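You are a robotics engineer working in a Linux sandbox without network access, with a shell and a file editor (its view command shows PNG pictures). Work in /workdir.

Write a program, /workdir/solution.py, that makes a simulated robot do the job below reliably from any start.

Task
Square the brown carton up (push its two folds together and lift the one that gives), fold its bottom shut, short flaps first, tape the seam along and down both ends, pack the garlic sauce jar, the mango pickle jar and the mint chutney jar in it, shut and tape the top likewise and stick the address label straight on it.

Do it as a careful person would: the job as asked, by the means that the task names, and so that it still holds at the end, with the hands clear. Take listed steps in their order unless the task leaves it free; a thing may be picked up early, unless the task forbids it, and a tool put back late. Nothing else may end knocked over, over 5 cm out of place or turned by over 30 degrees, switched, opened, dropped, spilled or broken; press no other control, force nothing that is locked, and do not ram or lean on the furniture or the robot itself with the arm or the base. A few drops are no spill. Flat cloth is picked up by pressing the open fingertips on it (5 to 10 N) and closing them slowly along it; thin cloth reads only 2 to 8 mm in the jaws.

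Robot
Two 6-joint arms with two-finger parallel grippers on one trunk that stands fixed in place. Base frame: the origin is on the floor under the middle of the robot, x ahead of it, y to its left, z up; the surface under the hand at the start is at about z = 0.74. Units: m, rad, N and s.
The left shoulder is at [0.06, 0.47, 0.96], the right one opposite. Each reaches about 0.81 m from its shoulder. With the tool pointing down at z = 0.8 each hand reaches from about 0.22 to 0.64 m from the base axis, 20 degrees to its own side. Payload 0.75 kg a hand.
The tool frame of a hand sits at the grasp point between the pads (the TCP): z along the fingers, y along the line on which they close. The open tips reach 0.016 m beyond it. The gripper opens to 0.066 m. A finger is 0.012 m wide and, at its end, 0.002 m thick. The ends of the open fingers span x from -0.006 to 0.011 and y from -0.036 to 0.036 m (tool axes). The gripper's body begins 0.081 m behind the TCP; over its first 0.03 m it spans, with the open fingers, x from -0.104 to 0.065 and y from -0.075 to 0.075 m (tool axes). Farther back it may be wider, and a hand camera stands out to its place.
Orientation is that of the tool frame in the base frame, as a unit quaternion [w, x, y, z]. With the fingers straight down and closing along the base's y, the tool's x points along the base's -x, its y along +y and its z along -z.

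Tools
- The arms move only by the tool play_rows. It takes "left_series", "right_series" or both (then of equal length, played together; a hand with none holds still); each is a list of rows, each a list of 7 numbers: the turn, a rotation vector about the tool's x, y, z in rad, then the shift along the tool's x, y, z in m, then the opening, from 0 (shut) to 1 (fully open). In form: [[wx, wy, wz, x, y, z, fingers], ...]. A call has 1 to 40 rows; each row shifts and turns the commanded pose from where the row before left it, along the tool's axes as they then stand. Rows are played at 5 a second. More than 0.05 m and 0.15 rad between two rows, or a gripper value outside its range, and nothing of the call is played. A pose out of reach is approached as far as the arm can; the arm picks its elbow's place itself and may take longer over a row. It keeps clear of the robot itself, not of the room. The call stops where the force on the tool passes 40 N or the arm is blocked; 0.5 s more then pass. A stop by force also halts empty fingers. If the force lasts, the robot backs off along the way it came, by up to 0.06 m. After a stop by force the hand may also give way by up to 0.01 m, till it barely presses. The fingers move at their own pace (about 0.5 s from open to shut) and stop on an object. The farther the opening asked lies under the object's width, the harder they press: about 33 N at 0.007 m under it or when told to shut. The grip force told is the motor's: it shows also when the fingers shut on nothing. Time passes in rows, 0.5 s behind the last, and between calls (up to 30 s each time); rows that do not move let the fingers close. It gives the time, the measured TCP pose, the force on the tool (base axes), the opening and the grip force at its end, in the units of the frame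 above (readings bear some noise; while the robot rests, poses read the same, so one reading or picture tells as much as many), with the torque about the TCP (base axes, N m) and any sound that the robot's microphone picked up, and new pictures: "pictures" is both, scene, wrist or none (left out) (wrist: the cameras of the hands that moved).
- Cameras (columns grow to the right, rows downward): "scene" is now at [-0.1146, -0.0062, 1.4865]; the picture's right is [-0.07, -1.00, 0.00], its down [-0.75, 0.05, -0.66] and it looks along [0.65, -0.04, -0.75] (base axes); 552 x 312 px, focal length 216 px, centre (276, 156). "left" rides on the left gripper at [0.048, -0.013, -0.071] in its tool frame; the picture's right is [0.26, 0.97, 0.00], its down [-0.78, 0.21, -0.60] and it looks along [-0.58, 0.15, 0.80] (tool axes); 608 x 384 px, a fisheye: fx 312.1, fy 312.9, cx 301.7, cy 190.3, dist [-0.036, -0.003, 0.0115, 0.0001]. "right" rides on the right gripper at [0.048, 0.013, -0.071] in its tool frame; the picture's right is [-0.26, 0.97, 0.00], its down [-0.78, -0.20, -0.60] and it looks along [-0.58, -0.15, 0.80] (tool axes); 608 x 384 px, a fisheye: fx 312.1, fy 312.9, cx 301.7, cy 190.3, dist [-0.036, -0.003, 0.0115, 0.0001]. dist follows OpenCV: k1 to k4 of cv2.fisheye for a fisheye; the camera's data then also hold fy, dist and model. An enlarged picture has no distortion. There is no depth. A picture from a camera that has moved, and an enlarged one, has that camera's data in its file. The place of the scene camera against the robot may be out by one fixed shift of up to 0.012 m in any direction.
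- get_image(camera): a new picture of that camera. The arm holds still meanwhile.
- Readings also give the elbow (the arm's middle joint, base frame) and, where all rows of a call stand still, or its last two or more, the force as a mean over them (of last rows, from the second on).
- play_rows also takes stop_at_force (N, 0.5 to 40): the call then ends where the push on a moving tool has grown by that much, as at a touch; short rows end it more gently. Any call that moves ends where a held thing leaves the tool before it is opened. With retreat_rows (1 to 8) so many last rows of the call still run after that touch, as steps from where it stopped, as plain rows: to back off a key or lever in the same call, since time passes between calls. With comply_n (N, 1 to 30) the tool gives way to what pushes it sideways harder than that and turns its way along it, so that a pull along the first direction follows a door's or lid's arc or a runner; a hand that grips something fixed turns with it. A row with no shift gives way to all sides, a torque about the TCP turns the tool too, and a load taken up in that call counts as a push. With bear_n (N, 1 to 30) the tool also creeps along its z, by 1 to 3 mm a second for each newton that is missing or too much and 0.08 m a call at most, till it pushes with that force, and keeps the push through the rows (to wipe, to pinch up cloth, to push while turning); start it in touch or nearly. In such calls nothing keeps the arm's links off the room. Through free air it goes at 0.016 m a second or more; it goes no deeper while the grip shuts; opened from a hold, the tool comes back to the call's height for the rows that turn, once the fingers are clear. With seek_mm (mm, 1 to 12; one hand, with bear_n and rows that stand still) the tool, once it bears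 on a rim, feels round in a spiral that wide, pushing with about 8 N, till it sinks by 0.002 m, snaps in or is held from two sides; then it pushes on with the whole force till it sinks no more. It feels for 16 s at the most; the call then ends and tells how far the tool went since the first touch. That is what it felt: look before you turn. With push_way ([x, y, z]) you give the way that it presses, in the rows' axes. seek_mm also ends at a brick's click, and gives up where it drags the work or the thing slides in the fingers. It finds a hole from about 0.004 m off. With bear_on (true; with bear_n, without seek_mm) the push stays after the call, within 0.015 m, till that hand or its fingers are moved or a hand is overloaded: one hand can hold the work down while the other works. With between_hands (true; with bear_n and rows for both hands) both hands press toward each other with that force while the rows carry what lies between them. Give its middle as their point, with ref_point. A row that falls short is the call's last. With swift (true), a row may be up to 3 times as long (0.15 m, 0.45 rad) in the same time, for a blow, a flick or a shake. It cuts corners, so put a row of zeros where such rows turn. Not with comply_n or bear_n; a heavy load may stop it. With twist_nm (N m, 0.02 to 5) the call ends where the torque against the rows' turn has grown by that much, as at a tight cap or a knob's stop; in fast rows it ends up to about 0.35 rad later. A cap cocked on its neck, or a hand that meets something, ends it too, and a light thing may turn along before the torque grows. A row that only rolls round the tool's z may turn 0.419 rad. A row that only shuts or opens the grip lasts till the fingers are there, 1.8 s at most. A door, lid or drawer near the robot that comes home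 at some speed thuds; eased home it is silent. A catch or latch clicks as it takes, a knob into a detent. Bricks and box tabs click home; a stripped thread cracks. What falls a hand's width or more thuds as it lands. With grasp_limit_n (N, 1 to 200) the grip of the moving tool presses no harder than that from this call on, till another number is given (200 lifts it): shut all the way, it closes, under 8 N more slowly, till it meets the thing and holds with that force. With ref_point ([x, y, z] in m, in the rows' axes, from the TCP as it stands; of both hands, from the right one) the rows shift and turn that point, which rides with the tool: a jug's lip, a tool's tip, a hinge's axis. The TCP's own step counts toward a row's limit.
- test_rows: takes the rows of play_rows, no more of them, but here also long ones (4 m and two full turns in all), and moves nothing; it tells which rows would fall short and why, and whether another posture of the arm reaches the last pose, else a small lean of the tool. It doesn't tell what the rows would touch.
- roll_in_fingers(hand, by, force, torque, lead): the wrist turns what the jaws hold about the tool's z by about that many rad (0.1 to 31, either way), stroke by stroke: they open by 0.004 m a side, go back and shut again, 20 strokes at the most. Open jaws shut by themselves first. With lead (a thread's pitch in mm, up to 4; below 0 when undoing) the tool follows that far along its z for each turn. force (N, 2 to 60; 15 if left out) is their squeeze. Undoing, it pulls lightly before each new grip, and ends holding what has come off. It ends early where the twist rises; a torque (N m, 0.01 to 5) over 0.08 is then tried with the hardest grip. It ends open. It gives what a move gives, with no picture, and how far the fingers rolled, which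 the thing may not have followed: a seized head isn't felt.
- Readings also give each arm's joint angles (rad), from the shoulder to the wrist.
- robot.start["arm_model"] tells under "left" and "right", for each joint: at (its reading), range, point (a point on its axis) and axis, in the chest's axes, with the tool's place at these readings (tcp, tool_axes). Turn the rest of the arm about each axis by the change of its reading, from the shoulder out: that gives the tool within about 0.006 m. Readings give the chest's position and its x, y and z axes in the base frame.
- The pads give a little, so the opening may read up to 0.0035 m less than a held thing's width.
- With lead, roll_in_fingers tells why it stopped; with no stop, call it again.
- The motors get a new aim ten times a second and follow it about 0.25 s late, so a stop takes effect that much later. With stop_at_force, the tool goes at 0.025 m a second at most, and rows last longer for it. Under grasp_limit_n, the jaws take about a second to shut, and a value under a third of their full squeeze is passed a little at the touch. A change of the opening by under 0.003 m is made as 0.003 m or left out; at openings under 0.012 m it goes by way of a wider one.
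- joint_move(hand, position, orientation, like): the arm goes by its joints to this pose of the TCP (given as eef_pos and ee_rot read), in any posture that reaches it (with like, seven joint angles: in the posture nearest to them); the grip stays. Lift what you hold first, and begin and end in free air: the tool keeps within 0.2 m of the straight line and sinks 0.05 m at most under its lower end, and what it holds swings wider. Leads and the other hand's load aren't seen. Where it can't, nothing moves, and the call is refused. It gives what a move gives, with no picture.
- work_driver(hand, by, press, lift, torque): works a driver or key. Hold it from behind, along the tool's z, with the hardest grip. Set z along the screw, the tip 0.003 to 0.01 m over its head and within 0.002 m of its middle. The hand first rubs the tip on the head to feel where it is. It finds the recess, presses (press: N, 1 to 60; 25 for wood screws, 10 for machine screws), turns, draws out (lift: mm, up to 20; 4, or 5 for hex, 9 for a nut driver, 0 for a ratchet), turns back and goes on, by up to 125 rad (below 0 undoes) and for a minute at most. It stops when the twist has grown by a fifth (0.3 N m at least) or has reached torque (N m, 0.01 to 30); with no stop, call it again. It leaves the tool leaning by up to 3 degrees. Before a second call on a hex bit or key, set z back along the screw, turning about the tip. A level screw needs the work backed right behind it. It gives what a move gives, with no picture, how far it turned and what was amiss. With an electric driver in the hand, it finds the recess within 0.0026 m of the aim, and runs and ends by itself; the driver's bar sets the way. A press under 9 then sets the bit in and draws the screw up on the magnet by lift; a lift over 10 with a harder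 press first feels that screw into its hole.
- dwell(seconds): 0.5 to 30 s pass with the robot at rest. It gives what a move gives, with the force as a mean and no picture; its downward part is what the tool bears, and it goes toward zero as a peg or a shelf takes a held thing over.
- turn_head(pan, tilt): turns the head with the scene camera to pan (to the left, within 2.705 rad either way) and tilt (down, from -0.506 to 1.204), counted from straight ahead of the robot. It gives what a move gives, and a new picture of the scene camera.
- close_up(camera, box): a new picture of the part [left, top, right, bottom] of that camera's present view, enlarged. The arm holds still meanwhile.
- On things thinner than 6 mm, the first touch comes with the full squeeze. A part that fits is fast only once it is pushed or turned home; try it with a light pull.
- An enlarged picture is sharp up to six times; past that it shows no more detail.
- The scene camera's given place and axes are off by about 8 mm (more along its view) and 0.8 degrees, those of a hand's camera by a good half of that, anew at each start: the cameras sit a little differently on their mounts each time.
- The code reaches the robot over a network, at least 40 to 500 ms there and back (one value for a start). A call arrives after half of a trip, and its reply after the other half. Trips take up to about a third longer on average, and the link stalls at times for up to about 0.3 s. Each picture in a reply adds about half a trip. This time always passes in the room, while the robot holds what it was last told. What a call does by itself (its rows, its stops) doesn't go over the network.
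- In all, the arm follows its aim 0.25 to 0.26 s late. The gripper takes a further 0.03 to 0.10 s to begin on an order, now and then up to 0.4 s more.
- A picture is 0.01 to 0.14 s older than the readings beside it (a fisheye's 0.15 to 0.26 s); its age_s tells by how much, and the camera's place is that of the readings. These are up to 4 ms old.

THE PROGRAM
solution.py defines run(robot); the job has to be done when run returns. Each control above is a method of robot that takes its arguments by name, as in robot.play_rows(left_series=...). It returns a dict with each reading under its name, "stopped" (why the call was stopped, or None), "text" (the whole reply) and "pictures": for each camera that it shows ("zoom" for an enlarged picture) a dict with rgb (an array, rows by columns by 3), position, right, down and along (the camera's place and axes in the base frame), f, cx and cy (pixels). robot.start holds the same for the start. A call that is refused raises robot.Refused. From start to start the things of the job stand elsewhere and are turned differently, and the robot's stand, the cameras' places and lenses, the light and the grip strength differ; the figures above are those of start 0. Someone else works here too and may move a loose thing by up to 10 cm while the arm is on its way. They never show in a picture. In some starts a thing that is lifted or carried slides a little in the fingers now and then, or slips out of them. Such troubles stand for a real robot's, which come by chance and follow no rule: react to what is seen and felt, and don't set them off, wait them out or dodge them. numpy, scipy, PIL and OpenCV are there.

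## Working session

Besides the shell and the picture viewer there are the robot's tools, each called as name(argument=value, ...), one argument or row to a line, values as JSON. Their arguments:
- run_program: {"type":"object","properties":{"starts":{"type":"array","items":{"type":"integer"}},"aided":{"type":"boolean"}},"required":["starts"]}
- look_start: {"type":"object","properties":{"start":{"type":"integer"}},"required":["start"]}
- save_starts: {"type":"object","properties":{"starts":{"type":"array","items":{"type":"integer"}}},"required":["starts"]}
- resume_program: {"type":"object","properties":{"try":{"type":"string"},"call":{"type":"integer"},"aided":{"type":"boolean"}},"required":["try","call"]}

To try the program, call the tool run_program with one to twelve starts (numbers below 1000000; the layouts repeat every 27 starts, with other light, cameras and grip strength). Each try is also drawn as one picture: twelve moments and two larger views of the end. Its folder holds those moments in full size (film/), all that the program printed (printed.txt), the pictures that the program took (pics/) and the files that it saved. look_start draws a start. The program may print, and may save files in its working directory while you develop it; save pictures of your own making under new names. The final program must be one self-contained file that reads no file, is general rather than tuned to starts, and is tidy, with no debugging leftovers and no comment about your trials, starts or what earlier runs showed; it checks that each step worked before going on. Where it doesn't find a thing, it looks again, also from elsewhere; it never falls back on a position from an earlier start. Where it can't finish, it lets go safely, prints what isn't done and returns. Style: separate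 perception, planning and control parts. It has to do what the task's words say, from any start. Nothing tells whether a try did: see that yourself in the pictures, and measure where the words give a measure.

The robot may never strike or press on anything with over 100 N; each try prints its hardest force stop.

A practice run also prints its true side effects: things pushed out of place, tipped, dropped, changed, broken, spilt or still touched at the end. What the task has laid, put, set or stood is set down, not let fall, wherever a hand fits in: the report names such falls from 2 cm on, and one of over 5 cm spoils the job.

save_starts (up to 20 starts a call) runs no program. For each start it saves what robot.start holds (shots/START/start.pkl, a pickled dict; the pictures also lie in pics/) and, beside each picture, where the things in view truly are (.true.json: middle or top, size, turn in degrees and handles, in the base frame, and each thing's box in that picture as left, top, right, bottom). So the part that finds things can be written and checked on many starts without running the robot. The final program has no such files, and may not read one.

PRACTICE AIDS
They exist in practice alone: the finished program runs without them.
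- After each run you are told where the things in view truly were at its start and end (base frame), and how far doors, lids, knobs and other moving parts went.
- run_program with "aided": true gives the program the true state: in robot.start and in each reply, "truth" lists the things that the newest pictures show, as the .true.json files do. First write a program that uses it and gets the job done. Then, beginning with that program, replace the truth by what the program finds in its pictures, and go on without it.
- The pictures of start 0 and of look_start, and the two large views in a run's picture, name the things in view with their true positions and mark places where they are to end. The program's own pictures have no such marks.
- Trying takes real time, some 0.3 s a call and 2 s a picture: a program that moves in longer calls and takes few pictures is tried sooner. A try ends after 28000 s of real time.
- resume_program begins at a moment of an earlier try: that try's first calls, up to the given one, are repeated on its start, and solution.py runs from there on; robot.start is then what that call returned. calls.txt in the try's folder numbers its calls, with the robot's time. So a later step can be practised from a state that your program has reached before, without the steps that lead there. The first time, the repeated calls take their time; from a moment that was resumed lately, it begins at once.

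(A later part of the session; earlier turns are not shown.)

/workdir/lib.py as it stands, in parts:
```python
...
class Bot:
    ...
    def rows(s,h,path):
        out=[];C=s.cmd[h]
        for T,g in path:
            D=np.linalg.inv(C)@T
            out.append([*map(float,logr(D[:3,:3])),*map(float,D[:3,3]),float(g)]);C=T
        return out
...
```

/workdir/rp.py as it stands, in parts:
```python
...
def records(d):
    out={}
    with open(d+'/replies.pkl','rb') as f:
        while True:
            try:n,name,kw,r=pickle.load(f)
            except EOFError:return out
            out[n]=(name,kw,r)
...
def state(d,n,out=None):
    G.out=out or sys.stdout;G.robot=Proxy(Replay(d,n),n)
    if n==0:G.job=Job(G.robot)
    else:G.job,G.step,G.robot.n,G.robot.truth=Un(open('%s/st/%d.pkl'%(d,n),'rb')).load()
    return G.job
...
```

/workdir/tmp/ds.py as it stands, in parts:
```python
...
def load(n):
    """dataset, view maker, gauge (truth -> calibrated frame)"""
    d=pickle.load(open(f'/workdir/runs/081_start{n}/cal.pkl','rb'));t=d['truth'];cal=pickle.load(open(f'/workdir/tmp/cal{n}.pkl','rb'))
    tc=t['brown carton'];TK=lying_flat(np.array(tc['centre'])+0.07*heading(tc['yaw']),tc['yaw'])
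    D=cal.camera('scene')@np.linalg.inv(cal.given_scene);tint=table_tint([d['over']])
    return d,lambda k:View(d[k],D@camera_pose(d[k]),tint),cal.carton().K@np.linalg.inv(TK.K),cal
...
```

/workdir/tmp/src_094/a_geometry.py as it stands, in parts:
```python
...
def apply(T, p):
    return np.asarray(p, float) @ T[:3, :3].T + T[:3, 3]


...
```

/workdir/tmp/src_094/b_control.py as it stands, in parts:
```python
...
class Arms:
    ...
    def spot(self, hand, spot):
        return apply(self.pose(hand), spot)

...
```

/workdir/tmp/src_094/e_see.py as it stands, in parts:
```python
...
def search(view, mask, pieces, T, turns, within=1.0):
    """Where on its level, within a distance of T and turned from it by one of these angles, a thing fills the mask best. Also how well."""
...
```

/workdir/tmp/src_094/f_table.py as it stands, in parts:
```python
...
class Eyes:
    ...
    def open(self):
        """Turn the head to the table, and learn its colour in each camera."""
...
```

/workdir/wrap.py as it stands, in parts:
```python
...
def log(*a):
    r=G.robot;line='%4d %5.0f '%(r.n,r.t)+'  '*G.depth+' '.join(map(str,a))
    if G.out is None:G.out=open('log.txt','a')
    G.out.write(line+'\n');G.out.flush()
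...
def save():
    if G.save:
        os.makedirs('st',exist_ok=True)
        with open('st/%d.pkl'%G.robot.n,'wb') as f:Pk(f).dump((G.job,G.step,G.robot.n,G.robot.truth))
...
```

```bash
cd /workdir && cat > tmp/d1.py <<'E'
import sys,re,glob
for d in sorted(glob.glob('/workdir/runs/%03d_*'%int(sys.argv[1]))):
    print('==',d.split('start')[1]);s=''
    for l in open(d+'/log.txt'):
        if '> lay_strip' in l:s='%5s '%l.split()[0]
        m=re.search(r'roll \((\S+) (\S+)\) x(\S+) rips (\d+) felt \((\S+) .*gap ([\d.]+)(?: TRUE roller \((\S+) (\S+) (\S+)\))?.*carton \(\S+ \S+ (\S+)\)',l)
        if m and abs(int(m[1]))==121 and m[3]=='1':s+=' %s%s:%s(%s,%s)'%('U' if m[1]=='121' else 'D',m[4],m[9],m[7][-3:],m[5]);z=m[10]
        if 'heard snap' in l:s+=' SNAP@'+l.split()[0]
        if re.search(r' lay_strip \d',l) and '>' not in l:print(s,'end',l.split()[0],'z',z,l.split()[-1])
E
python3 tmp/d1.py 94
```

```text
== 272
  233  U1:-46(120,3) U1:-31(120,6) U1:-14(121,6) D1:-9(121,12) D1:-34(121,16) D0:-57(122,19) SNAP@297 end 299 z 862 2
  319  U1:-53(122,0) U1:-36(120,3) U0:-21(121,3) D1:-13(123,6) D1:-35(123,9) D0:-58(124,13) SNAP@391 end 393 z 862 2
  414  U1:-43(120,0) U1:-26(120,3) U1:-12(121,3) D1:-10(121,7) D1:-30(121,9) D0:-51(121,12) SNAP@483 end 485 z 862 2
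  732  U1:-37(121,0) U0:-20(120,3) U0:-6(120,5) D1:-15(122,-2) D1:-39(122,-2) SNAP@804 D1:-61(121,-2) SNAP@805 end 807 z 792 2
  826  U1:-42(120,2) U1:-28(121,6) U1:-11(121,6) D1:-10(121,3) D1:-33(121,7) SNAP@871 D1:-57(122,7) SNAP@872 end 874 z 792 2
  893  U1:-42(121,0) U1:-27(120,4) U1:-11(120,4) D1:-14(122,0) D1:-36(122,0) SNAP@936 D1:-57(122,0) SNAP@937 end 939 z 792 2
== 278
  185  U1:-46(120,3) U1:-32(120,7) U1:-17(120,7) D1:-12(121,0) D1:-33(120,4) D0:-56(121,6) SNAP@263 end 265 z 861 2
  282  U1:-47(121,0) U1:-33(120,5) U1:-17(120,5) D1:-7(120,5) D1:-30(122,9) D0:-53(122,9) SNAP@334 end 336 z 861 2
  354  U1:-48(120,0) U1:-34(121,4) U0:-20(121,4) D1:-6(120,7) D1:-31(122,9) D0:-55(122,9) SNAP@431 end 433 z 861 2
== 286
  213  U1:-46(122,0) U1:-29(122,3) U0:-11(121,3) D1:-13(121,0) D1:-32(121,6) D0:-56(121,8) SNAP@269 end 271 z 862 2
  296  U1:-46(120,0) U1:-30(120,0) U1:-11(121,0) D1:-8(120,6) D1:-28(121,8) D0:-51(121,11) SNAP@347 end 349 z 862 2
  371  U1:-44(120,0) U1:-30(121,4) U1:-15(121,4) D1:-8(121,4) D1:-28(120,8) D0:-52(121,8) SNAP@426 end 428 z 862 2
  675  U1:-38(119,0) U1:-25(121,3) U1:-9(121,3) D1:-9(121,4) D1:-28(121,7) SNAP@714 D1:-52(122,10) SNAP@716 end 718 z 792 2
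  735  U1:-40(121,0) U1:-26(121,3) U1:-8(120,3) D1:-6(120,3) D1:-27(121,3) D1:-48(121,6) SNAP@781 end 783 z 792 3
== 290
  203  U1:-47(119,3) U1:-30(121,6) U1:-14(120,6) D1:-8(121,0) D1:-30(122,3) D0:-52(122,6) SNAP@271 end 271 z 861 2
  295  U1:-44(121,0) U1:-26(120,3) U1:-12(120,3) D1:-8(121,0) D1:-28(122,0) D1:-48(122,3) SNAP@337 end 339 z 861 3
  606  U1:-39(119,0) U1:-23(121,3) U1:-10(120,3) D1:-7(121,0) D1:-25(122,0) D1:-45(121,0) SNAP@651 end 653 z 792 3
== 294
  234  U1:-47(120,2) U1:-31(120,2) U1:-11(119,2) D1:-5(120,0) D1:-26(120,0) D1:-46(121,0) SNAP@276 end 278 z 861 3
  519  U1:-40(121,2) U1:-23(122,2) U1:-5(120,2) D1:-9(120,0) D1:-29(121,0) D1:-49(121,0) SNAP@562 end 564 z 792 3
== 297
  190  U1:-46(121,2) U1:-32(121,5) U1:-16(121,5) D1:-11(121,0) D1:-34(121,3) D0:-57(122,3) SNAP@242 end 244 z 862 2
  261  U1:-46(121,0) U1:-30(121,4) U1:-17(122,4) D1:-17(122,0) D1:-40(122,0) D0:-61(122,0) SNAP@314 end 316 z 862 2
  364  U1:-44(120,0) U1:-30(121,4) U1:-14(121,4) D1:-10(121,3) D1:-32(121,6) D0:-56(120,6) SNAP@418 end 420 z 862 2
  439  U1:-43(120,0) U1:-30(121,3) U1:-14(121,3) D1:-12(121,0) D1:-32(120,3) D0:-55(121,3) SNAP@490 end 492 z 862 2
  511  U1:-43(121,0) U1:-29(121,0) U1:-10(122,0) D1:-9(120,2) D1:-32(122,4) D0:-54(121,4) SNAP@567 end 567 z 862 2
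  804  U1:-43(121,7) U1:-28(120,11) U1:-13(119,11) D1:-8(121,2) D1:-33(122,5) SNAP@851 D1:-56(123,5) SNAP@852 end 854 z 792 2
  873  U1:-39(120,0) U1:-25(120,3) U1:-8(120,3) D1:-9(120,3) D1:-32(120,5) SNAP@919 D1:-54(121,5) SNAP@920 end 922 z 792 2
  940  U1:-37(120,0) U1:-23(120,3) U1:-7(119,3) D1:-11(121,3) D1:-34(121,5) SNAP@985 D1:-56(122,5) SNAP@986 end 988 z 792 2
== 300
  193  U1:-46(120,0) U1:-29(120,0) U1:-12(121,0) D1:-10(121,0) D1:-29(120,0) D0:-49(121,0) SNAP@245 end 245 z 861 2
  267  U1:-43(120,0) U1:-29(120,0) U1:-9(120,0) D1:-6(120,3) D1:-24(122,3) D1:-44(121,3) SNAP@306 end 308 z 861 3
  563  U1:-41(121,0) U1:-23(120,2) U1:-7(120,2) D1:-11(122,0) D1:-31(121,0) D1:-51(121,0) SNAP@598 end 600 z 792 3
== 301
  193  U1:-45(121,0) U1:-29(121,3) U1:-12(121,3) D1:-9(121,0) D1:-28(121,0) D0:-49(121,3) SNAP@260 end 260 z 861 2
  281  U1:-45(120,0) U1:-30(120,0) U1:-10(120,0) D1:-11(121,4) D1:-31(121,6) D0:-54(122,9) SNAP@331 end 333 z 861 2
  355  U1:-45(121,0) U1:-28(121,3) U1:-12(121,3) D1:-9(120,0) D1:-29(120,3) D0:-50(121,3) SNAP@405 end 407 z 861 2
  620  U1:-40(120,0) U1:-25(121,2) U1:-8(121,2) D1:-13(121,0) D1:-32(121,3) SNAP@664 D1:-55(121,3) SNAP@665 end 667 z 792 2
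  688  U1:-42(121,0) U1:-25(120,3) U1:-7(120,3) D1:-9(121,0) D1:-29(121,2) D1:-50(121,2) SNAP@734 end 736 z 792 3
== 304
  244  U1:-45(120,3) U1:-30(120,7) U1:-15(120,7) D1:-6(120,3) D1:-27(121,3) D1:-48(121,6) SNAP@292 end 294 z 861 3
  565  U1:-49(121,10) U1:-35(119,10) U0:-18(121,10) D0:-14(120,0) D1:-46(122,4) D0:-66(122,4) SNAP@612 SNAP@613 end 615 z 792 2
  634  U1:-46(121,0) U1:-30(121,4) U1:-14(120,4) D0:-13(122,0) D0:-42(122,4) SNAP@681 D1:-63(122,4) SNAP@682 end 684 z 792 2
  702  U1:-42(120,0) U1:-26(119,4) U1:-11(120,4) D1:-8(121,3) D1:-30(122,3) D1:-51(122,5) SNAP@748 end 750 z 792 3
== 306
  197  U1:-46(120,3) U1:-30(121,3) U1:-10(120,3) D1:-7(120,0) D1:-27(122,0) D1:-47(122,0) SNAP@238 end 240 z 861 3
  486  U1:-40(121,0) U1:-24(120,0) U1:-6(121,0) D1:-6(120,0) D1:-28(122,0) D1:-48(122,2) SNAP@520 end 522 z 792 3
== 309
  209  U1:-49(121,0) U1:-32(121,0) U1:-14(122,0) D1:-12(121,2) D1:-33(121,5) D0:-55(121,5) SNAP@264 end 266 z 862 2
  289  U1:-45(121,0) U1:-31(120,4) U1:-16(121,4) D1:-13(122,4) D1:-35(122,7) D0:-60(122,9) SNAP@352 end 354 z 862 2
  374  U1:-46(120,0) U1:-31(121,5) U1:-16(123,5) D1:-16(121,3) D1:-38(121,6) D0:-60(121,9) SNAP@440 end 442 z 862 2
  654  U1:-41(121,0) U0:-23(120,3) U1:-10(121,3) D1:-13(121,2) D1:-35(121,5) SNAP@698 D1:-58(121,8) SNAP@700 end 702 z 793 2
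  726  U1:-41(120,0) U0:-27(121,0) U0:-23(120,7) D1:-23(122,0) D1:-45(122,0) SNAP@796 D1:-67(123,0) SNAP@797 end 799 z 793 2
  902  U1:-44(120,0) U1:-28(119,3) U1:-14(121,3) D1:-10(120,3) D1:-32(120,5) SNAP@942 D1:-56(121,8) SNAP@944 end 946 z 793 2
  970  U1:-43(121,0) U1:-27(120,3) U1:-11(121,3) D1:-14(120,3) D1:-36(121,6) SNAP@1010 D1:-59(122,10) SNAP@1012 end 1014 z 793 2
== 314
  203  U1:-47(120,4) U1:-34(121,4) U1:-14(121,4) D1:-12(120,0) D1:-33(121,0) D0:-53(121,2) SNAP@260 end 260 z 862 2
  283  U1:-45(120,0) U1:-30(122,3) U1:-13(120,3) D1:-14(122,0) D1:-35(122,0) D0:-56(123,0) SNAP@335 end 337 z 862 2
  359  U1:-46(121,2) U1:-31(121,2) U1:-12(121,2) D1:-8(120,2) D1:-29(121,2) D1:-47(121,2) SNAP@397 end 399 z 862 3
  642  U1:-45(121,0) U1:-29(120,0) U1:-11(121,0) D1:-8(121,2) D1:-29(121,2) D1:-48(121,2) SNAP@681 end 683 z 792 3
```

```bash
cd /workdir && cat tmp/w2.py; sed -n 1,260p src/b_control.py
```

```text
import sys;sys.path.insert(0,'/workdir')
from rp import *
import io
run=int(sys.argv[1])
for d in sorted(glob.glob('/workdir/runs/%03d_*'%run)):
    if len(sys.argv)>2 and d.split('start')[1] not in sys.argv[2:]:continue
    R=records(d);print('==',d.split('start')[1]);line=''
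    sts=sorted(int(f[:-4]) for f in os.listdir(d+'/st'))
    for l in open(d+'/log.txt'):
        n=int(l.split()[0]) if l.split() and l.split()[0].isdigit() else 0
        m=re.search(r'find_grip \((\S+) (\S+) (\S+)\) beta ([\d.]+) roller-in-hand \((\S+) (\S+) (\S+)\)',l)
        def bel(n):
            k=max(k for k in R if k<=n and not isinstance(R[k][2],str) and 'left_eef_pos' in R[k][2]);job.arms.reading=R[k][2]
            return apply(np.linalg.inv(lid.T),job.arms.spot('right',rih)),job.arms.pose('right')
        if m:
            if line:print(line)
            job=state(d,max(s for s in sts if s<=n),io.StringIO());lid=Lid(job.table.carton)
            rih=np.array([float(m[i]) for i in (5,6,7)])*1e-3;b=float(m[4]);p,H=bel(n)
            tr=R[n][2]['truth'];g=pose([float(m[i])*1e-3 for i in (1,2,3)],axes(lean(X,b),y=-Y));TG=true_gun(tr,H@np.linalg.inv(g));tc=true_carton(tr)
            Rm=tc[0][:3,:3]*np.sign(np.diag(tc[0][:3,:3].T@lid.T[:3,:3]));q=Rm.T@(apply(TG,ROLLER)-tc[0][:3,3])-HALF[2]*Z
            line=' %d b%.0f air true-bel %s carton true-est %s yaw %.1f |'%(n,b,mm(q-p),mm(Rm.T@(tc[0][:3,3]-lid.carton.middle())),yaw_of(Rm[:,0])-lid.carton.yaw())
        m=re.search(r'roll \((\S+) (\S+)\) x(\S+) rips (\d+) felt \((\S+) \S+ (\S+)\) gap ([\d.]+) TRUE roller \((\S+) (\S+) (\S+)\).* y(\S+)',l)
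        if m and m[3]=='1' and (int(m[1]),int(m[2])) in ((121,-52),(121,-16),(80,14),(0,14),(-80,14),(-121,-9),(-121,-37)):
            p,H=bel(n);q=np.array([float(m[i]) for i in (8,9,10)])*1e-3
            line+=' %.0f%s'%(p[1]*1e3,mm(q-p))
    print(line)
from a_geometry import *

# ======================================================================
# Control
# ======================================================================

ROW_SHIFT, ROW_TURN, ROWS_PER_CALL = 0.049, 0.147, 40


def read_pose(reading, hand):
    w, x, y, z = reading[hand + "_ee_rot"]
    return pose(reading[hand + "_eef_pos"], Rotation.from_quat([x, y, z, w]).as_matrix())


class Arm:
    """What one arm has been told, where it is meant to be, its joints' zero errors and the state of their friction."""

    def __init__(self, hand):
        self.hand = hand
        self.command = None
        self.aim = None
        self.way = np.zeros(6)
        self.trim = np.zeros(6)
        self.zero = np.zeros(6)
        self.opening = 1.0
        self.hold(None)

    def hold(self, name, load=None, burden=None):
        """Note what the hand holds, the balls that fill it, and its weight with the spot where that acts."""
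        self.holds, self.load, self.burden = name, load, burden

    def command_for(self, q):
        """The pose to command so that the joints come to rest at q."""
        self.way = np.clip(self.way + (q - self.aim) / 0.002, -1, 1)
        self.aim = q
        sag, band = joint_lag(self.hand, q)
        if self.burden:
            weight, spot = self.burden
            sag -= weight * jacobian(self.hand, q, spot)[2] / JOINT_STIFFNESS
        wanted = q - self.zero - sag + self.way * band - self.trim
        return forward(self.hand, np.clip(wanted, JOINT_LOW + 0.005, JOINT_HIGH - 0.005))


class Arms:
    """Moves both arms along joint paths and makes up for their sag and friction."""

    def __init__(self, robot):
        self.robot = robot
        self.reading = robot.start
        self.arm = {h: Arm(h) for h in HANDS}
        self.heard = []
        for h in HANDS:
            self.arm[h].opening = min(1.0, self.gap(h) / JAW)
            self.anchor(h)

    # ---- readings

    def take(self, reply):
        if "left_eef_pos" in reply:
            self.reading = reply
        for sounds in re.findall(r"heard: (.*)", reply["text"]):
            self.heard += sounds.split(", ")
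        return reply

    def read_joints(self, hand):
        return np.array(self.reading[hand + "_joint angles"])[[0, 1, 3, 4, 5, 6]]

    def joints(self, hand):
        return self.read_joints(hand) + self.arm[hand].zero

    def pose(self, hand):
        return forward(hand, self.joints(hand))

    def set_zero(self, hand, zero):
        arm = self.arm[hand]
        arm.aim, arm.zero = arm.aim + zero - arm.zero, zero

    def spot(self, hand, spot):
        return apply(self.pose(hand), spot)

    def aim(self, hand):
        return forward(hand, self.arm[hand].aim)

    def miss(self, hand):
        """From where the tool is meant to be to where it is."""
        return self.pose(hand)[:3, 3] - self.aim(hand)[:3, 3]

    def held(self):
        return [arm.holds for arm in self.arm.values()]

    def gap(self, hand):
        return self.reading[hand + "_finger_gap"]

    # ---- motion

    def send(self, hand, T, q):
        """Send an arm by its joints to a pose and the joint angles that go with it, both as they are read."""
        x, y, z, w = Rotation.from_matrix(T[:3, :3]).as_quat()
        self.take(self.robot.joint_move(hand=hand, position=T[:3, 3].tolist(), orientation=[w, x, y, z], like=np.insert(q, 2, 0.0).tolist()))
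        self.arm[hand].command = T

    def anchor(self, hand):
        """Make the arm's commanded pose known again by sending it to where it is."""
        arm = self.arm[hand]
        arm.command = read_pose(self.reading, hand)
        with contextlib.suppress(self.robot.Refused):
            self.send(hand, arm.command, self.read_joints(hand))
        arm.aim, arm.way = self.joints(hand), np.zeros(6)

    def play(self, paths, **options):
        """Play lists of (joint angles, opening), one for each moving hand."""
        rows, steps_of_rows = {h: [] for h in paths}, []
        for i in range(max(map(len, paths.values()))):
            steps = {h: path[min(i, len(path) - 1)] for h, path in paths.items()}
            goals = {h: self.arm[h].command_for(q) for h, (q, _) in steps.items()}
            spans = [apart(self.arm[h].command, T) for h, T in goals.items()]
            parts = int(max(max(d / ROW_SHIFT, a / ROW_TURN) for d, a in spans)) + 1
            steps_of_rows += [i] * parts
            for h, goal in goals.items():
                arm = self.arm[h]
                arm.opening = float(np.clip(steps[h][1], 0, 1))
                for k in range(parts):
                    T = blend(arm.command, goal, 1 / (parts - k))
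                    D = np.linalg.inv(arm.command) @ T
                    rows[h].append([*rot_log(D[:3, :3]).tolist(), *D[:3, 3].tolist(), arm.opening])
                    arm.command = T
        for i in range(0, len(steps_of_rows), ROWS_PER_CALL):
            series = {h + "_series": r[i:i + ROWS_PER_CALL] for h, r in rows.items()}
            reply = self.take(self.robot.play_rows(**series, **options))
            short = re.search(r"(\w+) hand out of reach.*?row (\d+)", reply["text"])
            if reply["stopped"] or short:
                for h in paths:
                    self.anchor(h)
                row = self._judge_stop(reply["stopped"], paths) if reply["stopped"] else int(short[2])
                step = steps_of_rows[min(i + row, len(steps_of_rows) - 1)]
                rest = {h: path[min(step, len(path) - 1):] for h, path in paths.items()}
                if not reply["stopped"]:
                    rest[short[1]] = self._pass_straight_wrist(short[1], rest[short[1]])
                return self.play(rest, **options)

    def _pass_straight_wrist(self, hand, path):
        """Rows can stick where the wrist is straight. Go on by the joints till it is bent again, and give the rest of the path."""
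        arm, bent = self.arm[hand], [i for i, (q, _) in enumerate(path) if abs(q[4]) > 0.15]
        if abs(arm.aim[4]) > 0.2 or not bent:
            raise Halted("a pose was out of reach")
        q = path[bent[0]][0]
        self.send(hand, arm.command_for(q), q - arm.zero)
        return path[bent[0]:]

    def _judge_stop(self, reason, hands):
        """The row to go on from, if it is only that something has left fingers which were not meant to hold it."""
        row = re.search(r"row (\d+)", reason)
        if not row or "left the tool" not in reason:
            raise Halted(reason.split(";")[0])
        for h in hands:
            if self.arm[h].holds and OTHER[h] + " hand" not in reason:
                lost = self.arm[h].holds
                self.arm[h].hold(None)
                raise Slipped(f"the {lost} has slipped out of the {h} hand")
        return int(row[1])

    def solve(self, hand, poses):
        """The joint path through these poses from the arm's present aim."""
        q, path = self.arm[hand].aim, []
        for T in poses:
            q = inverse(hand, drawn_in(hand, T), q)
            if not within_limits(q, 0.0):
                raise Trouble(f"the {hand} hand cannot reach {T[:3, 3].round(3)}")
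            path.append(q)
        return path

    def bearing(self, hand, poses, forces, spot=(0, 0, TIP)):
        """The poses to lead the soft arm through so that a spot of the tool, stopped at the poses given, presses with these forces."""
        forces = np.broadcast_to(forces, (len(poses), 3))
        return [forward(hand, q + force @ jacobian(hand, q, spot)[:3] / JOINT_STIFFNESS) for q, force in zip(self.solve(hand, poses), forces)]

    def follow(self, left=None, right=None, grips=None, **options):
        """Lead the hands through lists of poses, a row for each; grips holds an opening or a list of them."""
        paths = {}
        for h, poses in zip(HANDS, (left, right)):
            grip = (grips or {}).get(h)
            if poses is None and grip is None:
                continue
            qs = self.solve(h, poses) if poses is not None else [self.arm[h].aim]
            grip = self.arm[h].opening if grip is None else grip
            paths[h] = list(zip(qs, np.broadcast_to(grip, len(qs))))
        self.play(paths, **options)

    def move(self, left=None, right=None, speed=0.2, grips=None, **options):
        """Move the hands along straight lines, so that they arrive together."""
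        goals = {h: [T] for h, T in zip(HANDS, (left, right)) if T is not None}
        self.trace(**goals, speed=speed, grips=grips, **options)

    def trace(self, left=None, right=None, speed=0.2, grips=None, **options):
        """Lead the hands through lists of poses of equal length, on straight lines between them; grips may hold such lists too."""
        ways = {h: [self.aim(h)] + list(poses) for h, poses in zip(HANDS, (left, right)) if poses is not None}
        lines, marks = {h: [] for h in ways}, [0]
        for i in range(len(next(iter(ways.values()))) - 1):
            spans = [apart(w[i], w[i + 1]) for w in ways.values()]
            n = int(max(max(d * 5 / speed, a / 0.13) for d, a in spans)) + 1
            for h, w in ways.items():
                lines[h] += [blend(w[i], w[i + 1], (k + 1) / n) for k in range(n)]
            marks.append(marks[-1] + n)
        grips = {h: g if np.isscalar(g) else np.interp(np.arange(marks[-1]) + 1, marks, [self.arm[h].opening, *g])
                 for h, g in (grips or {}).items()}
        self.follow(**lines, grips=grips, **options)

    def swing(self, left=None, right=None, grips=None):
        """Move the arms by their joints, through lists of joint angles."""
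        paths = {}
        for h, stops in zip(HANDS, (left, right)):
            if stops is None:
                continue
            q, path = self.arm[h].aim, []
            self.arm[h].trim = np.zeros(6)
            for goal in stops:
                samples = [forward(h, q + (goal - q) * t) for t in np.linspace(0, 1, 11)]
                pace = max(max(d / 0.04, a / 0.13) for d, a in map(apart, samples, samples[1:])) * 10
                n = int(max(pace, np.abs(goal - q).max() / 0.2)) + 1
                path += [q + (goal - q) * (i + 1) / n for i in range(n)]
                q = goal
            paths[h] = [(q, (grips or {}).get(h, self.arm[h].opening)) for q in path]
        self.play(paths)

    def grip(self, left=None, right=None, **options):
        wanted = {h: g for h, g in zip(HANDS, (left, right)) if g is not None}
        self.play({h: [(self.arm[h].aim, g)] for h, g in wanted.items()}, **options)

    def settle(self, hand, back=0.01 * Z, within=0.0015, along=None, tries=4):
        """Bring a hand in free air to its aim: learn what it misses by, draw back and come again."""
        arm, goal = self.arm[hand], self.aim(hand)
        for _ in range(tries):
            miss = self.miss(hand)
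            if (np.linalg.norm(miss) if along is None else abs(miss @ along)) < within:
                return True
            arm.trim += 0.7 * (self.joints(hand) - arm.aim)
            self.follow(**{hand: [shifted(goal, back * k) for k in (1, 0.4, 0)]})
        return False

    def grasp(self, hand, name, least, most, load=None, burden=None):
        """Shut the fingers on a thing whose width lies between these bounds."""
        opening = self.arm[hand].opening
        self.grip(**{hand: 0.0})
        if not least <= self.gap(hand) <= most:
            self.grip(**{hand: opening})
            raise Trouble(f"the {hand} hand has missed the {name}")
        self.arm[hand].hold(name, load, burden)

    def release(self, hand, opening):
        self.arm[hand].hold(None)
        self.grip(**{hand: opening})

    def dwell(self, seconds):
        self.take(self.robot.dwell(seconds=seconds))

    def rest(self, *hands):
        """Let hands stay where they are, held by their joints' friction and pressing on nothing."""
        for h in hands:
            self.arm[h].aim, self.arm[h].way = self.joints(h), np.zeros(6)
        self.play({h: [(self.arm[h].aim, self.arm[h].opening)] for h in hands})
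```

```bash
cd /workdir && cat > tmp/d2.py <<'E'
import sys;sys.path.insert(0,'/workdir')
from rp import *
import io
run=int(sys.argv[1]);rows=[]
for d in sorted(glob.glob('/workdir/runs/%03d_*'%run)):
    R=records(d);print('==',d.split('start')[1]);line=''
    sts=sorted(int(f[:-4]) for f in os.listdir(d+'/st'))
    for l in open(d+'/log.txt'):
        n=int(l.split()[0]) if l.split() and l.split()[0].isdigit() else 0
        m=re.search(r'find_grip \((\S+) (\S+) (\S+)\) beta ([\d.]+) roller-in-hand \((\S+) (\S+) (\S+)\)',l)
        def bel(n):
            k=max(k for k in R if k<=n and not isinstance(R[k][2],str) and 'left_eef_pos' in R[k][2]);job.arms.reading=R[k][2]
            return apply(np.linalg.inv(lid.T),job.arms.spot('right',rih))
        if m:
            if line:print(line)
            job=state(d,max(s for s in sts if s<=n),io.StringIO());lid=Lid(job.table.carton)
            rih=np.array([float(m[i]) for i in (5,6,7)])*1e-3;line=' %4d b%.0f '%(n,float(m[4]))
        m=re.search(r'roll \((\S+) (\S+)\) x(\S+) rips (\d+) felt \((\S+) \S+ (\S+)\) gap ([\d.]+) TRUE roller \((\S+) (\S+) (\S+)\).* y(\S+)',l)
        if m and m[3]=='1':
            p=bel(n)*1e3;q=np.array([float(m[i]) for i in (8,9,10)]);key=(int(m[1]),int(m[2]))
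            rows.append((*key,*p,*q,int(m[4]),float(m[7])))
            if key[0]==-121 or key in((121,-43),(-96,14)):line+=' | %s r%s y%.0f/%.0f z%.0f/%.0f'%(key[1],m[4],p[1],q[1],p[2],q[2])
    print(line)
A=np.array(rows);np.save('/workdir/tmp/d2.npy',A)
for k in dict.fromkeys(map(tuple,A[:,:2])):
    B=A[(A[:,:2]==k).all(1)];f=lambda M:' '.join('%5.1f+-%3.1f'%(np.median(c),1.48*np.median(abs(c-np.median(c)))) for c in M.T)
    print(k,len(B),'bel-key',f(B[:,2:5]-[k[0],0,k[1]]),' true-bel',f(B[:,5:8]-B[:,2:5]),'rip %.2f'%B[:,8].mean())
E
python3 tmp/d2.py 94
```

```text
== 272
  236 b48  | -43 r1 y-3/-6 z-42/-46 | 14 r0 y-2/-1 z12/14 | -8 r1 y10/1 z-4/-9 | -26 r1 y8/-1 z-24/-34 | -45 r0 y8/0 z-43/-57
  322 b41  | -43 r1 y-3/8 z-41/-53 | 14 r0 y-3/17 z19/14 | -8 r1 y-2/10 z-5/-13 | -26 r1 y-1/10 z-24/-35 | -45 r0 y-2/10 z-43/-58
  417 b36  | -43 r1 y-3/-2 z-40/-43 | 14 r0 y-2/7 z13/14 | -8 r1 y-2/-2 z-7/-10 | -26 r1 y-2/-2 z-25/-30 | -45 r0 y-1/-3 z-44/-51
  735 b36  | -43 r1 y-1/3 z-39/-37 | 14 r1 y-2/0 z22/14 | -8 r1 y1/-0 z-2/-15 | -26 r1 y-1/-3 z-25/-39 | -45 r1 y-2/-3 z-44/-61
  829 b38  | -43 r1 y-3/-4 z-41/-42 | 14 r1 y0/-0 z14/13 | -8 r1 y0/-6 z-5/-10 | -26 r1 y-3/-8 z-23/-33 | -45 r1 y-2/-8 z-44/-57
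  896 b38  | -43 r1 y-3/-4 z-42/-42 | 14 r1 y-1/-4 z14/12 | -8 r1 y0/6 z-2/-14 | -26 r1 y-1/7 z-22/-36 | -45 r1 y-1/7 z-42/-57
== 278
  188 b51  | -43 r1 y-3/-9 z-40/-46 | 14 r1 y9/1 z13/14 | -8 r1 y8/-1 z-6/-12 | -26 r1 y9/-2 z-23/-33 | -45 r0 y8/-1 z-43/-56
  285 b51  | -43 r1 y-5/-8 z-46/-47 | 14 r1 y-0/-11 z12/14 | -8 r1 y-1/-11 z1/-7 | -26 r1 y-1/-12 z-16/-30 | -45 r0 y-2/-10 z-37/-53
  357 b52  | -43 r1 y-3/-12 z-46/-48 | 14 r0 y-1/-10 z10/14 | -8 r1 y0/-9 z5/-6 | -26 r1 y-0/-9 z-15/-31 | -45 r0 y-1/-9 z-37/-55
== 286
  216 b49  | -43 r1 y-2/-6 z-41/-46 | 14 r1 y-1/-7 z14/13 | -8 r1 y-4/-11 z-7/-13 | -26 r1 y-2/-8 z-21/-32 | -45 r0 y-4/-11 z-43/-56
  299 b49  | -43 r1 y-3/-6 z-44/-46 | 14 r1 y2/-3 z13/13 | -8 r1 y-1/-7 z-0/-8 | -26 r1 y-1/-7 z-19/-28 | -45 r0 y-2/-8 z-39/-51
  374 b47  | -43 r1 y-4/-5 z-43/-44 | 14 r1 y-1/-7 z13/14 | -8 r1 y-5/-9 z-1/-8 | -26 r1 y-5/-9 z-18/-28 | -45 r0 y-3/-8 z-38/-52
  678 b50  | -43 r1 y-3/-5 z-41/-38 | 14 r1 y-1/-7 z12/13 | -8 r1 y-1/-6 z-3/-9 | -26 r1 y1/-5 z-19/-28 | -45 r1 y0/-5 z-39/-52
  738 b50  | -43 r1 y-3/-5 z-40/-40 | 14 r1 y-2/-10 z14/13 | -8 r1 y0/-4 z-0/-6 | -26 r1 y-1/-7 z-17/-27 | -45 r1 y-0/-6 z-37/-48
== 290
  206 b48  | -43 r1 y-1/-5 z-40/-47 | 14 r1 y8/-7 z13/13 | -8 r1 y12/-3 z-2/-8 | -26 r1 y12/-2 z-22/-30 | -45 r0 y10/-5 z-42/-52
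  298 b48  | -43 r1 y-3/-6 z-41/-44 | 14 r1 y-2/-10 z13/14 | -8 r1 y-1/-9 z-3/-8 | -26 r1 y-2/-9 z-23/-28 | -45 r1 y-2/-9 z-40/-48
  609 b49  | -43 r1 y-3/-5 z-40/-39 | 14 r1 y-7/-12 z12/14 | -8 r1 y-0/-5 z-4/-7 | -26 r1 y0/-1 z-21/-25 | -45 r1 y-0/-4 z-40/-45
== 294
  237 b36  | -43 r1 y-2/-4 z-42/-47 | 14 r1 y-1/-5 z15/14 | -8 r1 y-2/-7 z-2/-5 | -26 r1 y-2/-6 z-20/-26 | -45 r1 y-1/-6 z-40/-46
  522 b38  | -43 r1 y-2/0 z-40/-40 | 14 r1 y1/-5 z15/14 | -8 r1 y-2/-8 z-4/-9 | -26 r1 y-3/-10 z-24/-29 | -45 r1 y-3/-9 z-43/-49
== 297
  193 b38  | -43 r1 y-2/-5 z-39/-46 | 14 r1 y-2/-5 z17/13 | -8 r1 y-1/-6 z-3/-11 | -26 r1 y-0/-6 z-23/-34 | -45 r0 y-2/-6 z-43/-57
  264 b39  | -43 r1 y-3/-4 z-42/-46 | 14 r1 y-2/-8 z17/14 | -8 r1 y-1/6 z-3/-17 | -26 r1 y-2/5 z-23/-40 | -45 r0 y-1/6 z-43/-61
  367 b43  | -43 r1 y-3/-3 z-41/-44 | 14 r1 y-3/-5 z15/13 | -8 r1 y-1/-4 z-3/-10 | -26 r1 y-1/-5 z-22/-32 | -45 r0 y-2/-7 z-42/-56
  442 b38  | -43 r1 y-2/-5 z-41/-43 | 14 r1 y-4/-7 z18/14 | -8 r1 y-1/-5 z-5/-12 | -26 r1 y-1/-7 z-22/-32 | -45 r0 y-2/-8 z-43/-55
  514 b39  | -43 r1 y-2/-5 z-41/-43 | 14 r1 y-3/-9 z17/14 | -8 r1 y-0/-7 z-3/-9 | -26 r1 y0/-8 z-23/-32 | -45 r0 y-2/-10 z-43/-54
  807 b40  | -43 r1 y-2/-5 z-39/-43 | 14 r1 y-4/-11 z16/13 | -8 r1 y2/-7 z1/-8 | -26 r1 y-0/-10 z-20/-33 | -45 r1 y0/-9 z-40/-56
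  876 b38  | -43 r1 y-2/-2 z-39/-39 | 14 r1 y-3/-7 z18/13 | -8 r1 y0/-4 z-2/-9 | -26 r1 y-0/-5 z-21/-32 | -45 r1 y-1/-8 z-42/-54
  943 b41  | -43 r1 y-2/-3 z-39/-37 | 14 r1 y-2/-5 z20/13 | -8 r1 y1/-3 z-3/-11 | -26 r1 y-0/-6 z-22/-34 | -45 r1 y-2/-6 z-42/-56
== 300
  196 b41  | -43 r1 y-2/-4 z-43/-46 | 14 r1 y1/-6 z16/13 | -8 r1 y-2/-6 z-7/-10 | -26 r1 y-2/-6 z-26/-29 | -45 r0 y-1/-6 z-45/-49
  270 b36  | -43 r1 y-2/-3 z-44/-43 | 14 r1 y0/-2 z14/13 | -8 r1 y-2/-4 z-4/-6 | -26 r1 y-3/-5 z-21/-24 | -45 r1 y-4/-6 z-41/-44
  566 b36  | -43 r1 y-2/-2 z-41/-41 | 14 r1 y-0/-3 z15/13 | -8 r1 y-3/-8 z-6/-11 | -26 r1 y-3/-9 z-25/-31 | -45 r1 y-4/-8 z-43/-51
== 301
  196 b40  | -43 r1 y-3/-6 z-39/-45 | 14 r1 y-1/-8 z16/13 | -8 r1 y-2/-8 z-5/-9 | -26 r1 y-2/-8 z-22/-28 | -45 r0 y-1/-7 z-41/-49
  284 b48  | -43 r1 y-2/-5 z-44/-45 | 14 r1 y0/-9 z15/14 | -8 r1 y-2/-12 z-6/-11 | -26 r1 y-3/-12 z-24/-31 | -45 r0 y-3/-12 z-43/-54
  358 b41  | -43 r1 y-2/-4 z-42/-45 | 14 r1 y-0/-7 z16/14 | -8 r1 y-3/-10 z-6/-9 | -26 r1 y-2/-9 z-23/-29 | -45 r0 y-3/-12 z-44/-50
  623 b49  | -43 r1 y-3/-6 z-41/-40 | 14 r1 y8/-4 z16/14 | -8 r1 y9/-3 z-7/-13 | -26 r1 y9/-3 z-23/-32 | -45 r1 y8/-2 z-45/-55
  691 b49  | -43 r1 y-3/-5 z-39/-42 | 14 r1 y-1/-9 z17/14 | -8 r1 y0/-9 z-4/-9 | -26 r1 y0/-9 z-23/-29 | -45 r1 y-1/-9 z-42/-50
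== 304
  195 b52  | -43 r1 y-2/-7 z-40/-53
  247 b48  | -43 r1 y-3/-7 z-41/-45 | 14 r1 y-1/-10 z17/14 | -8 r1 y-1/-8 z2/-6 | -26 r1 y-1/-7 z-18/-27 | -45 r1 y-1/-7 z-36/-48
  568 b49  | -43 r1 y-3/-10 z-42/-49 | 14 r1 y1/-11 z15/14 | -8 r0 y-3/-12 z-5/-14 | -26 r1 y9/-2 z-26/-46 | -45 r0 y8/-3 z-46/-66
  637 b49  | -43 r1 y-1/-6 z-42/-46 | 14 r1 y-0/-11 z16/14 | -8 r0 y-3/-14 z-6/-13 | -26 r0 y7/-0 z-25/-42 | -45 r1 y8/-0 z-44/-63
  705 b50  | -43 r1 y-2/-6 z-41/-42 | 14 r1 y3/-8 z14/13 | -8 r1 y-1/-11 z-1/-8 | -26 r1 y-2/-12 z-21/-30 | -45 r1 y-2/-11 z-39/-51
== 306
  200 b36  | -43 r1 y-1/-5 z-39/-46 | 14 r1 y-1/-8 z13/14 | -8 r1 y-0/-7 z-5/-7 | -26 r1 y-1/-8 z-24/-27 | -45 r1 y-1/-8 z-42/-47
  489 b36  | -43 r1 y-1/-2 z-41/-40 | 14 r1 y-1/-5 z15/13 | -8 r1 y-4/-10 z-4/-6 | -26 r1 y-3/-12 z-25/-28 | -45 r1 y-3/-11 z-42/-48
== 309
  212 b51  | -43 r1 y-2/-4 z-44/-49 | 14 r1 y1/-6 z17/13 | -8 r1 y-2/-10 z-4/-12 | -26 r1 y-2/-10 z-22/-33 | -45 r0 y-4/-11 z-42/-55
  292 b50  | -43 r1 y-1/-9 z-41/-45 | 14 r1 y10/-7 z17/14 | -8 r1 y9/-9 z-5/-13 | -26 r1 y8/-7 z-22/-35 | -45 r0 y9/-6 z-43/-60
  377 b50  | -43 r1 y-2/-5 z-42/-46 | 14 r1 y7/-0 z16/13 | -8 r1 y8/0 z-5/-16 | -26 r1 y10/3 z-24/-38 | -45 r0 y9/1 z-42/-60
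  657 b49  | -43 r1 y-2/-2 z-40/-41 | 14 r1 y-3/-11 z17/13 | -8 r1 y-1/-11 z-4/-13 | -26 r1 y-1/-10 z-22/-35 | -45 r1 y-1/-11 z-43/-58
  729 b50  | -43 r1 y-2/-4 z-41/-41 | 14 r1 y6/-9 z23/14 | -8 r1 y10/-4 z-2/-23 | -26 r1 y8/-3 z-21/-45 | -45 r1 y9/-3 z-42/-67
  823 b53  | -43 r1 y-2/-1 z-40/-42
  905 b49  | -43 r1 y-1/-5 z-43/-44 | 14 r1 y-1/-9 z16/14 | -8 r1 y-0/-7 z-2/-10 | -26 r1 y-2/-9 z-21/-32 | -45 r1 y-2/-7 z-41/-56
  973 b49  | -43 r1 y-2/-3 z-41/-43 | 14 r1 y-3/-9 z17/14 | -8 r1 y-2/-9 z-5/-14 | -26 r1 y-2/-10 z-22/-36 | -45 r1 y-2/-10 z-41/-59
 1040 b53  | -43 r1 y-1/-4 z-39/-43 | 14 r1 y-1/-9 z16/14 | -8 r1 y1/-6 z-6/-13 | -26 r1 y-1/-10 z-24/-35 | -45 r1 y1/-5 z-44/-58
== 314
  206 b36  | -43 r1 y-1/-2 z-38/-47 | 14 r1 y-2/-2 z16/13 | -8 r1 y-2/-0 z-7/-12 | -26 r1 y-2/-1 z-26/-33 | -45 r0 y-3/-0 z-44/-53
  286 b36  | -43 r1 y-1/-1 z-40/-45 | 14 r1 y-1/-1 z14/14 | -8 r1 y-2/7 z-5/-14 | -26 r1 y-4/7 z-26/-35 | -45 r0 y-3/5 z-44/-56
  362 b35  | -43 r1 y-2/0 z-42/-46 | 14 r1 y-0/-3 z14/13 | -8 r1 y-2/-6 z-6/-8 | -26 r1 y-2/-5 z-25/-29 | -45 r1 y-2/-6 z-43/-47
  645 b38  | -43 r1 y-5/-1 z-44/-45 | 14 r1 y-2/-2 z16/13 | -8 r1 y-3/-4 z-5/-8 | -26 r1 y-3/-4 z-26/-29 | -45 r1 y-3/-4 z-45/-48
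(np.float64(121.0), np.float64(-43.0)) 55 bel-key  -1.5+-1.1  -2.4+-0.6   2.1+-1.8  true-bel   1.0+-1.3  -2.2+-2.2  -2.5+-2.9 rip 1.00
(np.float64(121.0), np.float64(-24.0)) 55 bel-key  -3.8+-1.9  -3.0+-0.8   0.9+-1.6  true-bel   3.3+-2.1  -1.6+-2.4  -4.9+-2.9 rip 0.93
(np.float64(121.0), np.float64(-5.0)) 55 bel-key  -6.0+-2.8  -3.4+-1.2  -0.6+-1.8  true-bel   5.8+-3.1  -1.3+-2.9  -6.4+-3.4 rip 0.85
(np.float64(99.0), np.float64(14.0)) 55 bel-key  -0.1+-1.5   0.6+-2.1   0.3+-1.0  true-bel  -1.7+-3.2  -4.6+-5.1  -1.0+-1.4 rip 0.96
(np.float64(80.0), np.float64(14.0)) 55 bel-key   0.8+-2.4  -2.2+-1.4   0.6+-1.3  true-bel  -2.3+-2.9  -5.1+-4.8  -0.9+-1.2 rip 0.95
(np.float64(60.0), np.float64(14.0)) 54 bel-key   1.1+-2.1  -1.9+-1.5   0.6+-1.0  true-bel  -1.9+-2.3  -5.2+-5.1  -1.0+-1.3 rip 0.96
(np.float64(41.0), np.float64(14.0)) 53 bel-key   0.7+-2.4  -2.9+-1.5   1.1+-1.1  true-bel  -1.8+-2.7  -5.1+-4.8  -1.4+-1.2 rip 0.89
(np.float64(21.0), np.float64(14.0)) 53 bel-key   2.5+-2.9  -2.0+-1.9   1.2+-1.2  true-bel  -1.4+-2.1  -5.4+-4.7  -1.2+-1.4 rip 0.91
(np.float64(2.0), np.float64(14.0)) 53 bel-key   1.2+-2.7  -1.7+-2.0   1.1+-1.1  true-bel  -1.3+-2.0  -5.4+-4.3  -1.3+-1.2 rip 0.91
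(np.float64(-18.0), np.float64(14.0)) 53 bel-key   2.5+-2.4  -1.3+-1.8   1.6+-1.2  true-bel  -0.7+-2.0  -5.8+-5.0  -1.6+-1.3 rip 0.94
(np.float64(-38.0), np.float64(14.0)) 53 bel-key   2.4+-2.5  -1.5+-1.8   1.4+-1.5  true-bel  -0.5+-2.4  -5.4+-4.6  -1.5+-1.4 rip 0.91
(np.float64(-57.0), np.float64(14.0)) 53 bel-key   1.7+-2.3  -1.4+-1.7   1.5+-1.7  true-bel  -0.7+-2.7  -5.8+-5.2  -1.8+-1.8 rip 0.92
(np.float64(-76.0), np.float64(14.0)) 53 bel-key   1.5+-2.0  -1.1+-1.8   1.4+-1.6  true-bel  -0.3+-2.1  -6.0+-4.7  -2.1+-1.7 rip 0.94
(np.float64(-96.0), np.float64(14.0)) 53 bel-key   1.0+-1.9  -1.2+-1.7   1.5+-1.8  true-bel   0.2+-2.3  -6.4+-3.6  -2.2+-1.5 rip 0.92
(np.float64(-121.0), np.float64(-8.0)) 53 bel-key   2.6+-2.6  -1.1+-1.9   4.0+-2.3  true-bel  -2.5+-2.5  -6.5+-3.6  -6.7+-2.5 rip 0.96
(np.float64(-121.0), np.float64(-26.0)) 53 bel-key   4.6+-3.7  -1.2+-1.5   3.4+-2.2  true-bel  -5.2+-3.4  -6.3+-3.6  -9.7+-4.8 rip 0.98
(np.float64(-121.0), np.float64(-45.0)) 53 bel-key   6.1+-4.7  -1.5+-1.4   2.6+-1.7  true-bel  -6.9+-4.2  -6.3+-3.0 -12.0+-5.2 rip 0.53
```

```bash
cd /workdir && python3 - <<'E'
import numpy as np
np.set_printoptions(precision=2,suppress=True)
A=np.load('tmp/d2.npy')
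i=np.where((A[:,0]==-121)&(A[:,1]==-8))[0]
T=A[i-1];D=[A[i+k] for k in range(3)]
def fit(name,y,*xs):
    X=np.column_stack([np.ones(len(y)),*xs]);c=np.linalg.lstsq(X,y,rcond=None)[0];r=y-X@c
    print(name,c,'sd %.1f'%r.std(),np.percentile(r,[0,5,95,100]))
for k in range(3):
    d=D[k];fit('self%d'%k,d[:,7]-d[:,4],d[:,2]+121);fit('self+top%d'%k,d[:,7]-d[:,4],d[:,2]+121,T[:,4]-14)
fit('1 from top',D[0][:,7]+8,T[:,4]-14)
for k in (1,2):
    d,p=D[k],D[k-1];y=d[:,7]-d[:,1]
    fit('none%d'%k,y)
    fit('x%d'%k,y,p[:,2]+121)
    fit('xz%d'%k,y,p[:,2]+121,p[:,4]-p[:,1])
    fit('xz top%d'%k,y,p[:,2]+121,p[:,4]-p[:,1],T[:,4]-14)
    fit('xz top gap%d'%k,y,p[:,2]+121,p[:,4]-p[:,1],T[:,4]-14,(p[:,9]-T[:,9])*1e3)
i=np.where((A[:,0]==121)&(A[:,1]==-43))[0]
for k in range(3):
    u=A[i+k];print('U',k,np.percentile(u[:,7],[0,5,50,95,100]),'miss at',sorted(u[u[:,8]==0][:,7]), 'hit',np.sort(u[u[:,8]==1][:,7])[[0,1,2,-3,-2,-1]])
for k in range(3):
    u=D[k];print('D',k,np.percentile(u[:,7],[0,5,50,95,100]),'miss at',np.sort(u[u[:,8]==0][:,7])[-6:], 'hit',np.sort(u[u[:,8]==1][:,7])[[0,1,2,-3,-2,-1]])
t=A[A[:,1]==14];print('top lateral miss',np.sort(t[t[:,8]==0][:,6]));print('hit',np.percentile(t[t[:,8]==1][:,6],[0,1,5,50,95,100]))
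E
```

```text
self0 [-6.81  0.  ] sd 3.3 [-13.92  -5.53   4.54   4.78]
self+top0 [-5.   -0.22 -0.8 ] sd 2.8 [-8.29 -6.58  3.66  4.24]
self1 [-6.98 -0.53] sd 4.0 [-15.12  -7.37   5.52   7.64]
self+top1 [-4.77 -0.69 -0.96] sd 3.4 [-8.36 -7.86  5.01  6.12]
self2 [-7.99 -0.57] sd 4.1 [-14.66  -7.05   6.31   8.28]
self+top2 [-5.63 -0.71 -0.99] sd 3.5 [-8.58 -7.11  5.45  7.25]
1 from top [-1.19 -0.87] sd 2.6 [-5.81 -4.76  3.79  5.43]
none1 [-6.06] sd 4.6 [-13.94  -8.74   5.46   8.06]
x1 [-6.37  0.1 ] sd 4.5 [-13.81  -8.53   5.79   8.1 ]
xz1 [-7.49  0.04  0.3 ] sd 4.5 [-13.55  -8.44   5.6    8.15]
xz top1 [-4.73 -0.25  0.21 -1.08] sd 3.8 [-14.36  -6.44   4.1    6.7 ]
xz top gap1 [-4.08 -0.32  0.33 -0.73 -7.05] sd 3.6 [-13.53  -6.47   4.18   5.69]
none2 [-8.87] sd 5.1 [-13.13  -7.93   7.27   9.87]
x2 [-5.85 -0.58] sd 4.7 [-14.51  -9.03   5.84   8.68]
xz2 [-7.42 -0.71  0.61] sd 4.5 [-15.39  -7.74   7.01   8.28]
xz top2 [-3.81 -0.87  0.34 -1.27] sd 3.5 [-7.79 -6.26  5.36  5.98]
xz top gap2 [-2.67 -0.58  0.48 -0.76 -7.92] sd 2.6 [-7.29 -4.54  3.33  4.95]
U 0 [-53.  -49.  -44.  -38.7 -37. ] miss at [] hit [-53. -53. -49. -38. -37. -37.]
U 1 [-38.  -34.3 -29.  -23.  -20. ] miss at [np.float64(-27.0), np.float64(-27.0), np.float64(-23.0), np.float64(-20.0)] hit [-38. -36. -35. -23. -23. -23.]
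U 2 [-23.  -20.3 -12.   -6.7  -5. ] miss at [np.float64(-23.0), np.float64(-21.0), np.float64(-21.0), np.float64(-20.0), np.float64(-18.0), np.float64(-12.0), np.float64(-11.0), np.float64(-6.0)] hit [-17. -17. -17.  -7.  -6.  -5.]
D 0 [-23.  -15.4 -10.   -6.   -5. ] miss at [-14. -13.] hit [-23. -17. -16.  -6.  -6.  -5.]
D 1 [-46.  -40.8 -32.  -26.6 -24. ] miss at [-42.] hit [-46. -45. -40. -26. -25. -24.]
D 2 [-67.  -61.8 -54.  -46.6 -44. ] miss at [-52. -51. -51. -50. -49. -49.] hit [-67. -63. -61. -46. -45. -44.]
top lateral miss [-44. -20. -16. -15. -15. -14. -14. -14. -14. -14. -14. -14. -13. -12.
 -12. -12. -12. -12. -12. -12. -11. -10. -10.  -9.  -8.  -8.  -7.  -5.
  -5.  -4.  -4.  -3.  -1.   3.   4.   5.   6.   7.   7.   9.  10.  17.]
hit [-18. -14. -12.  -7.   1.  15.]
```

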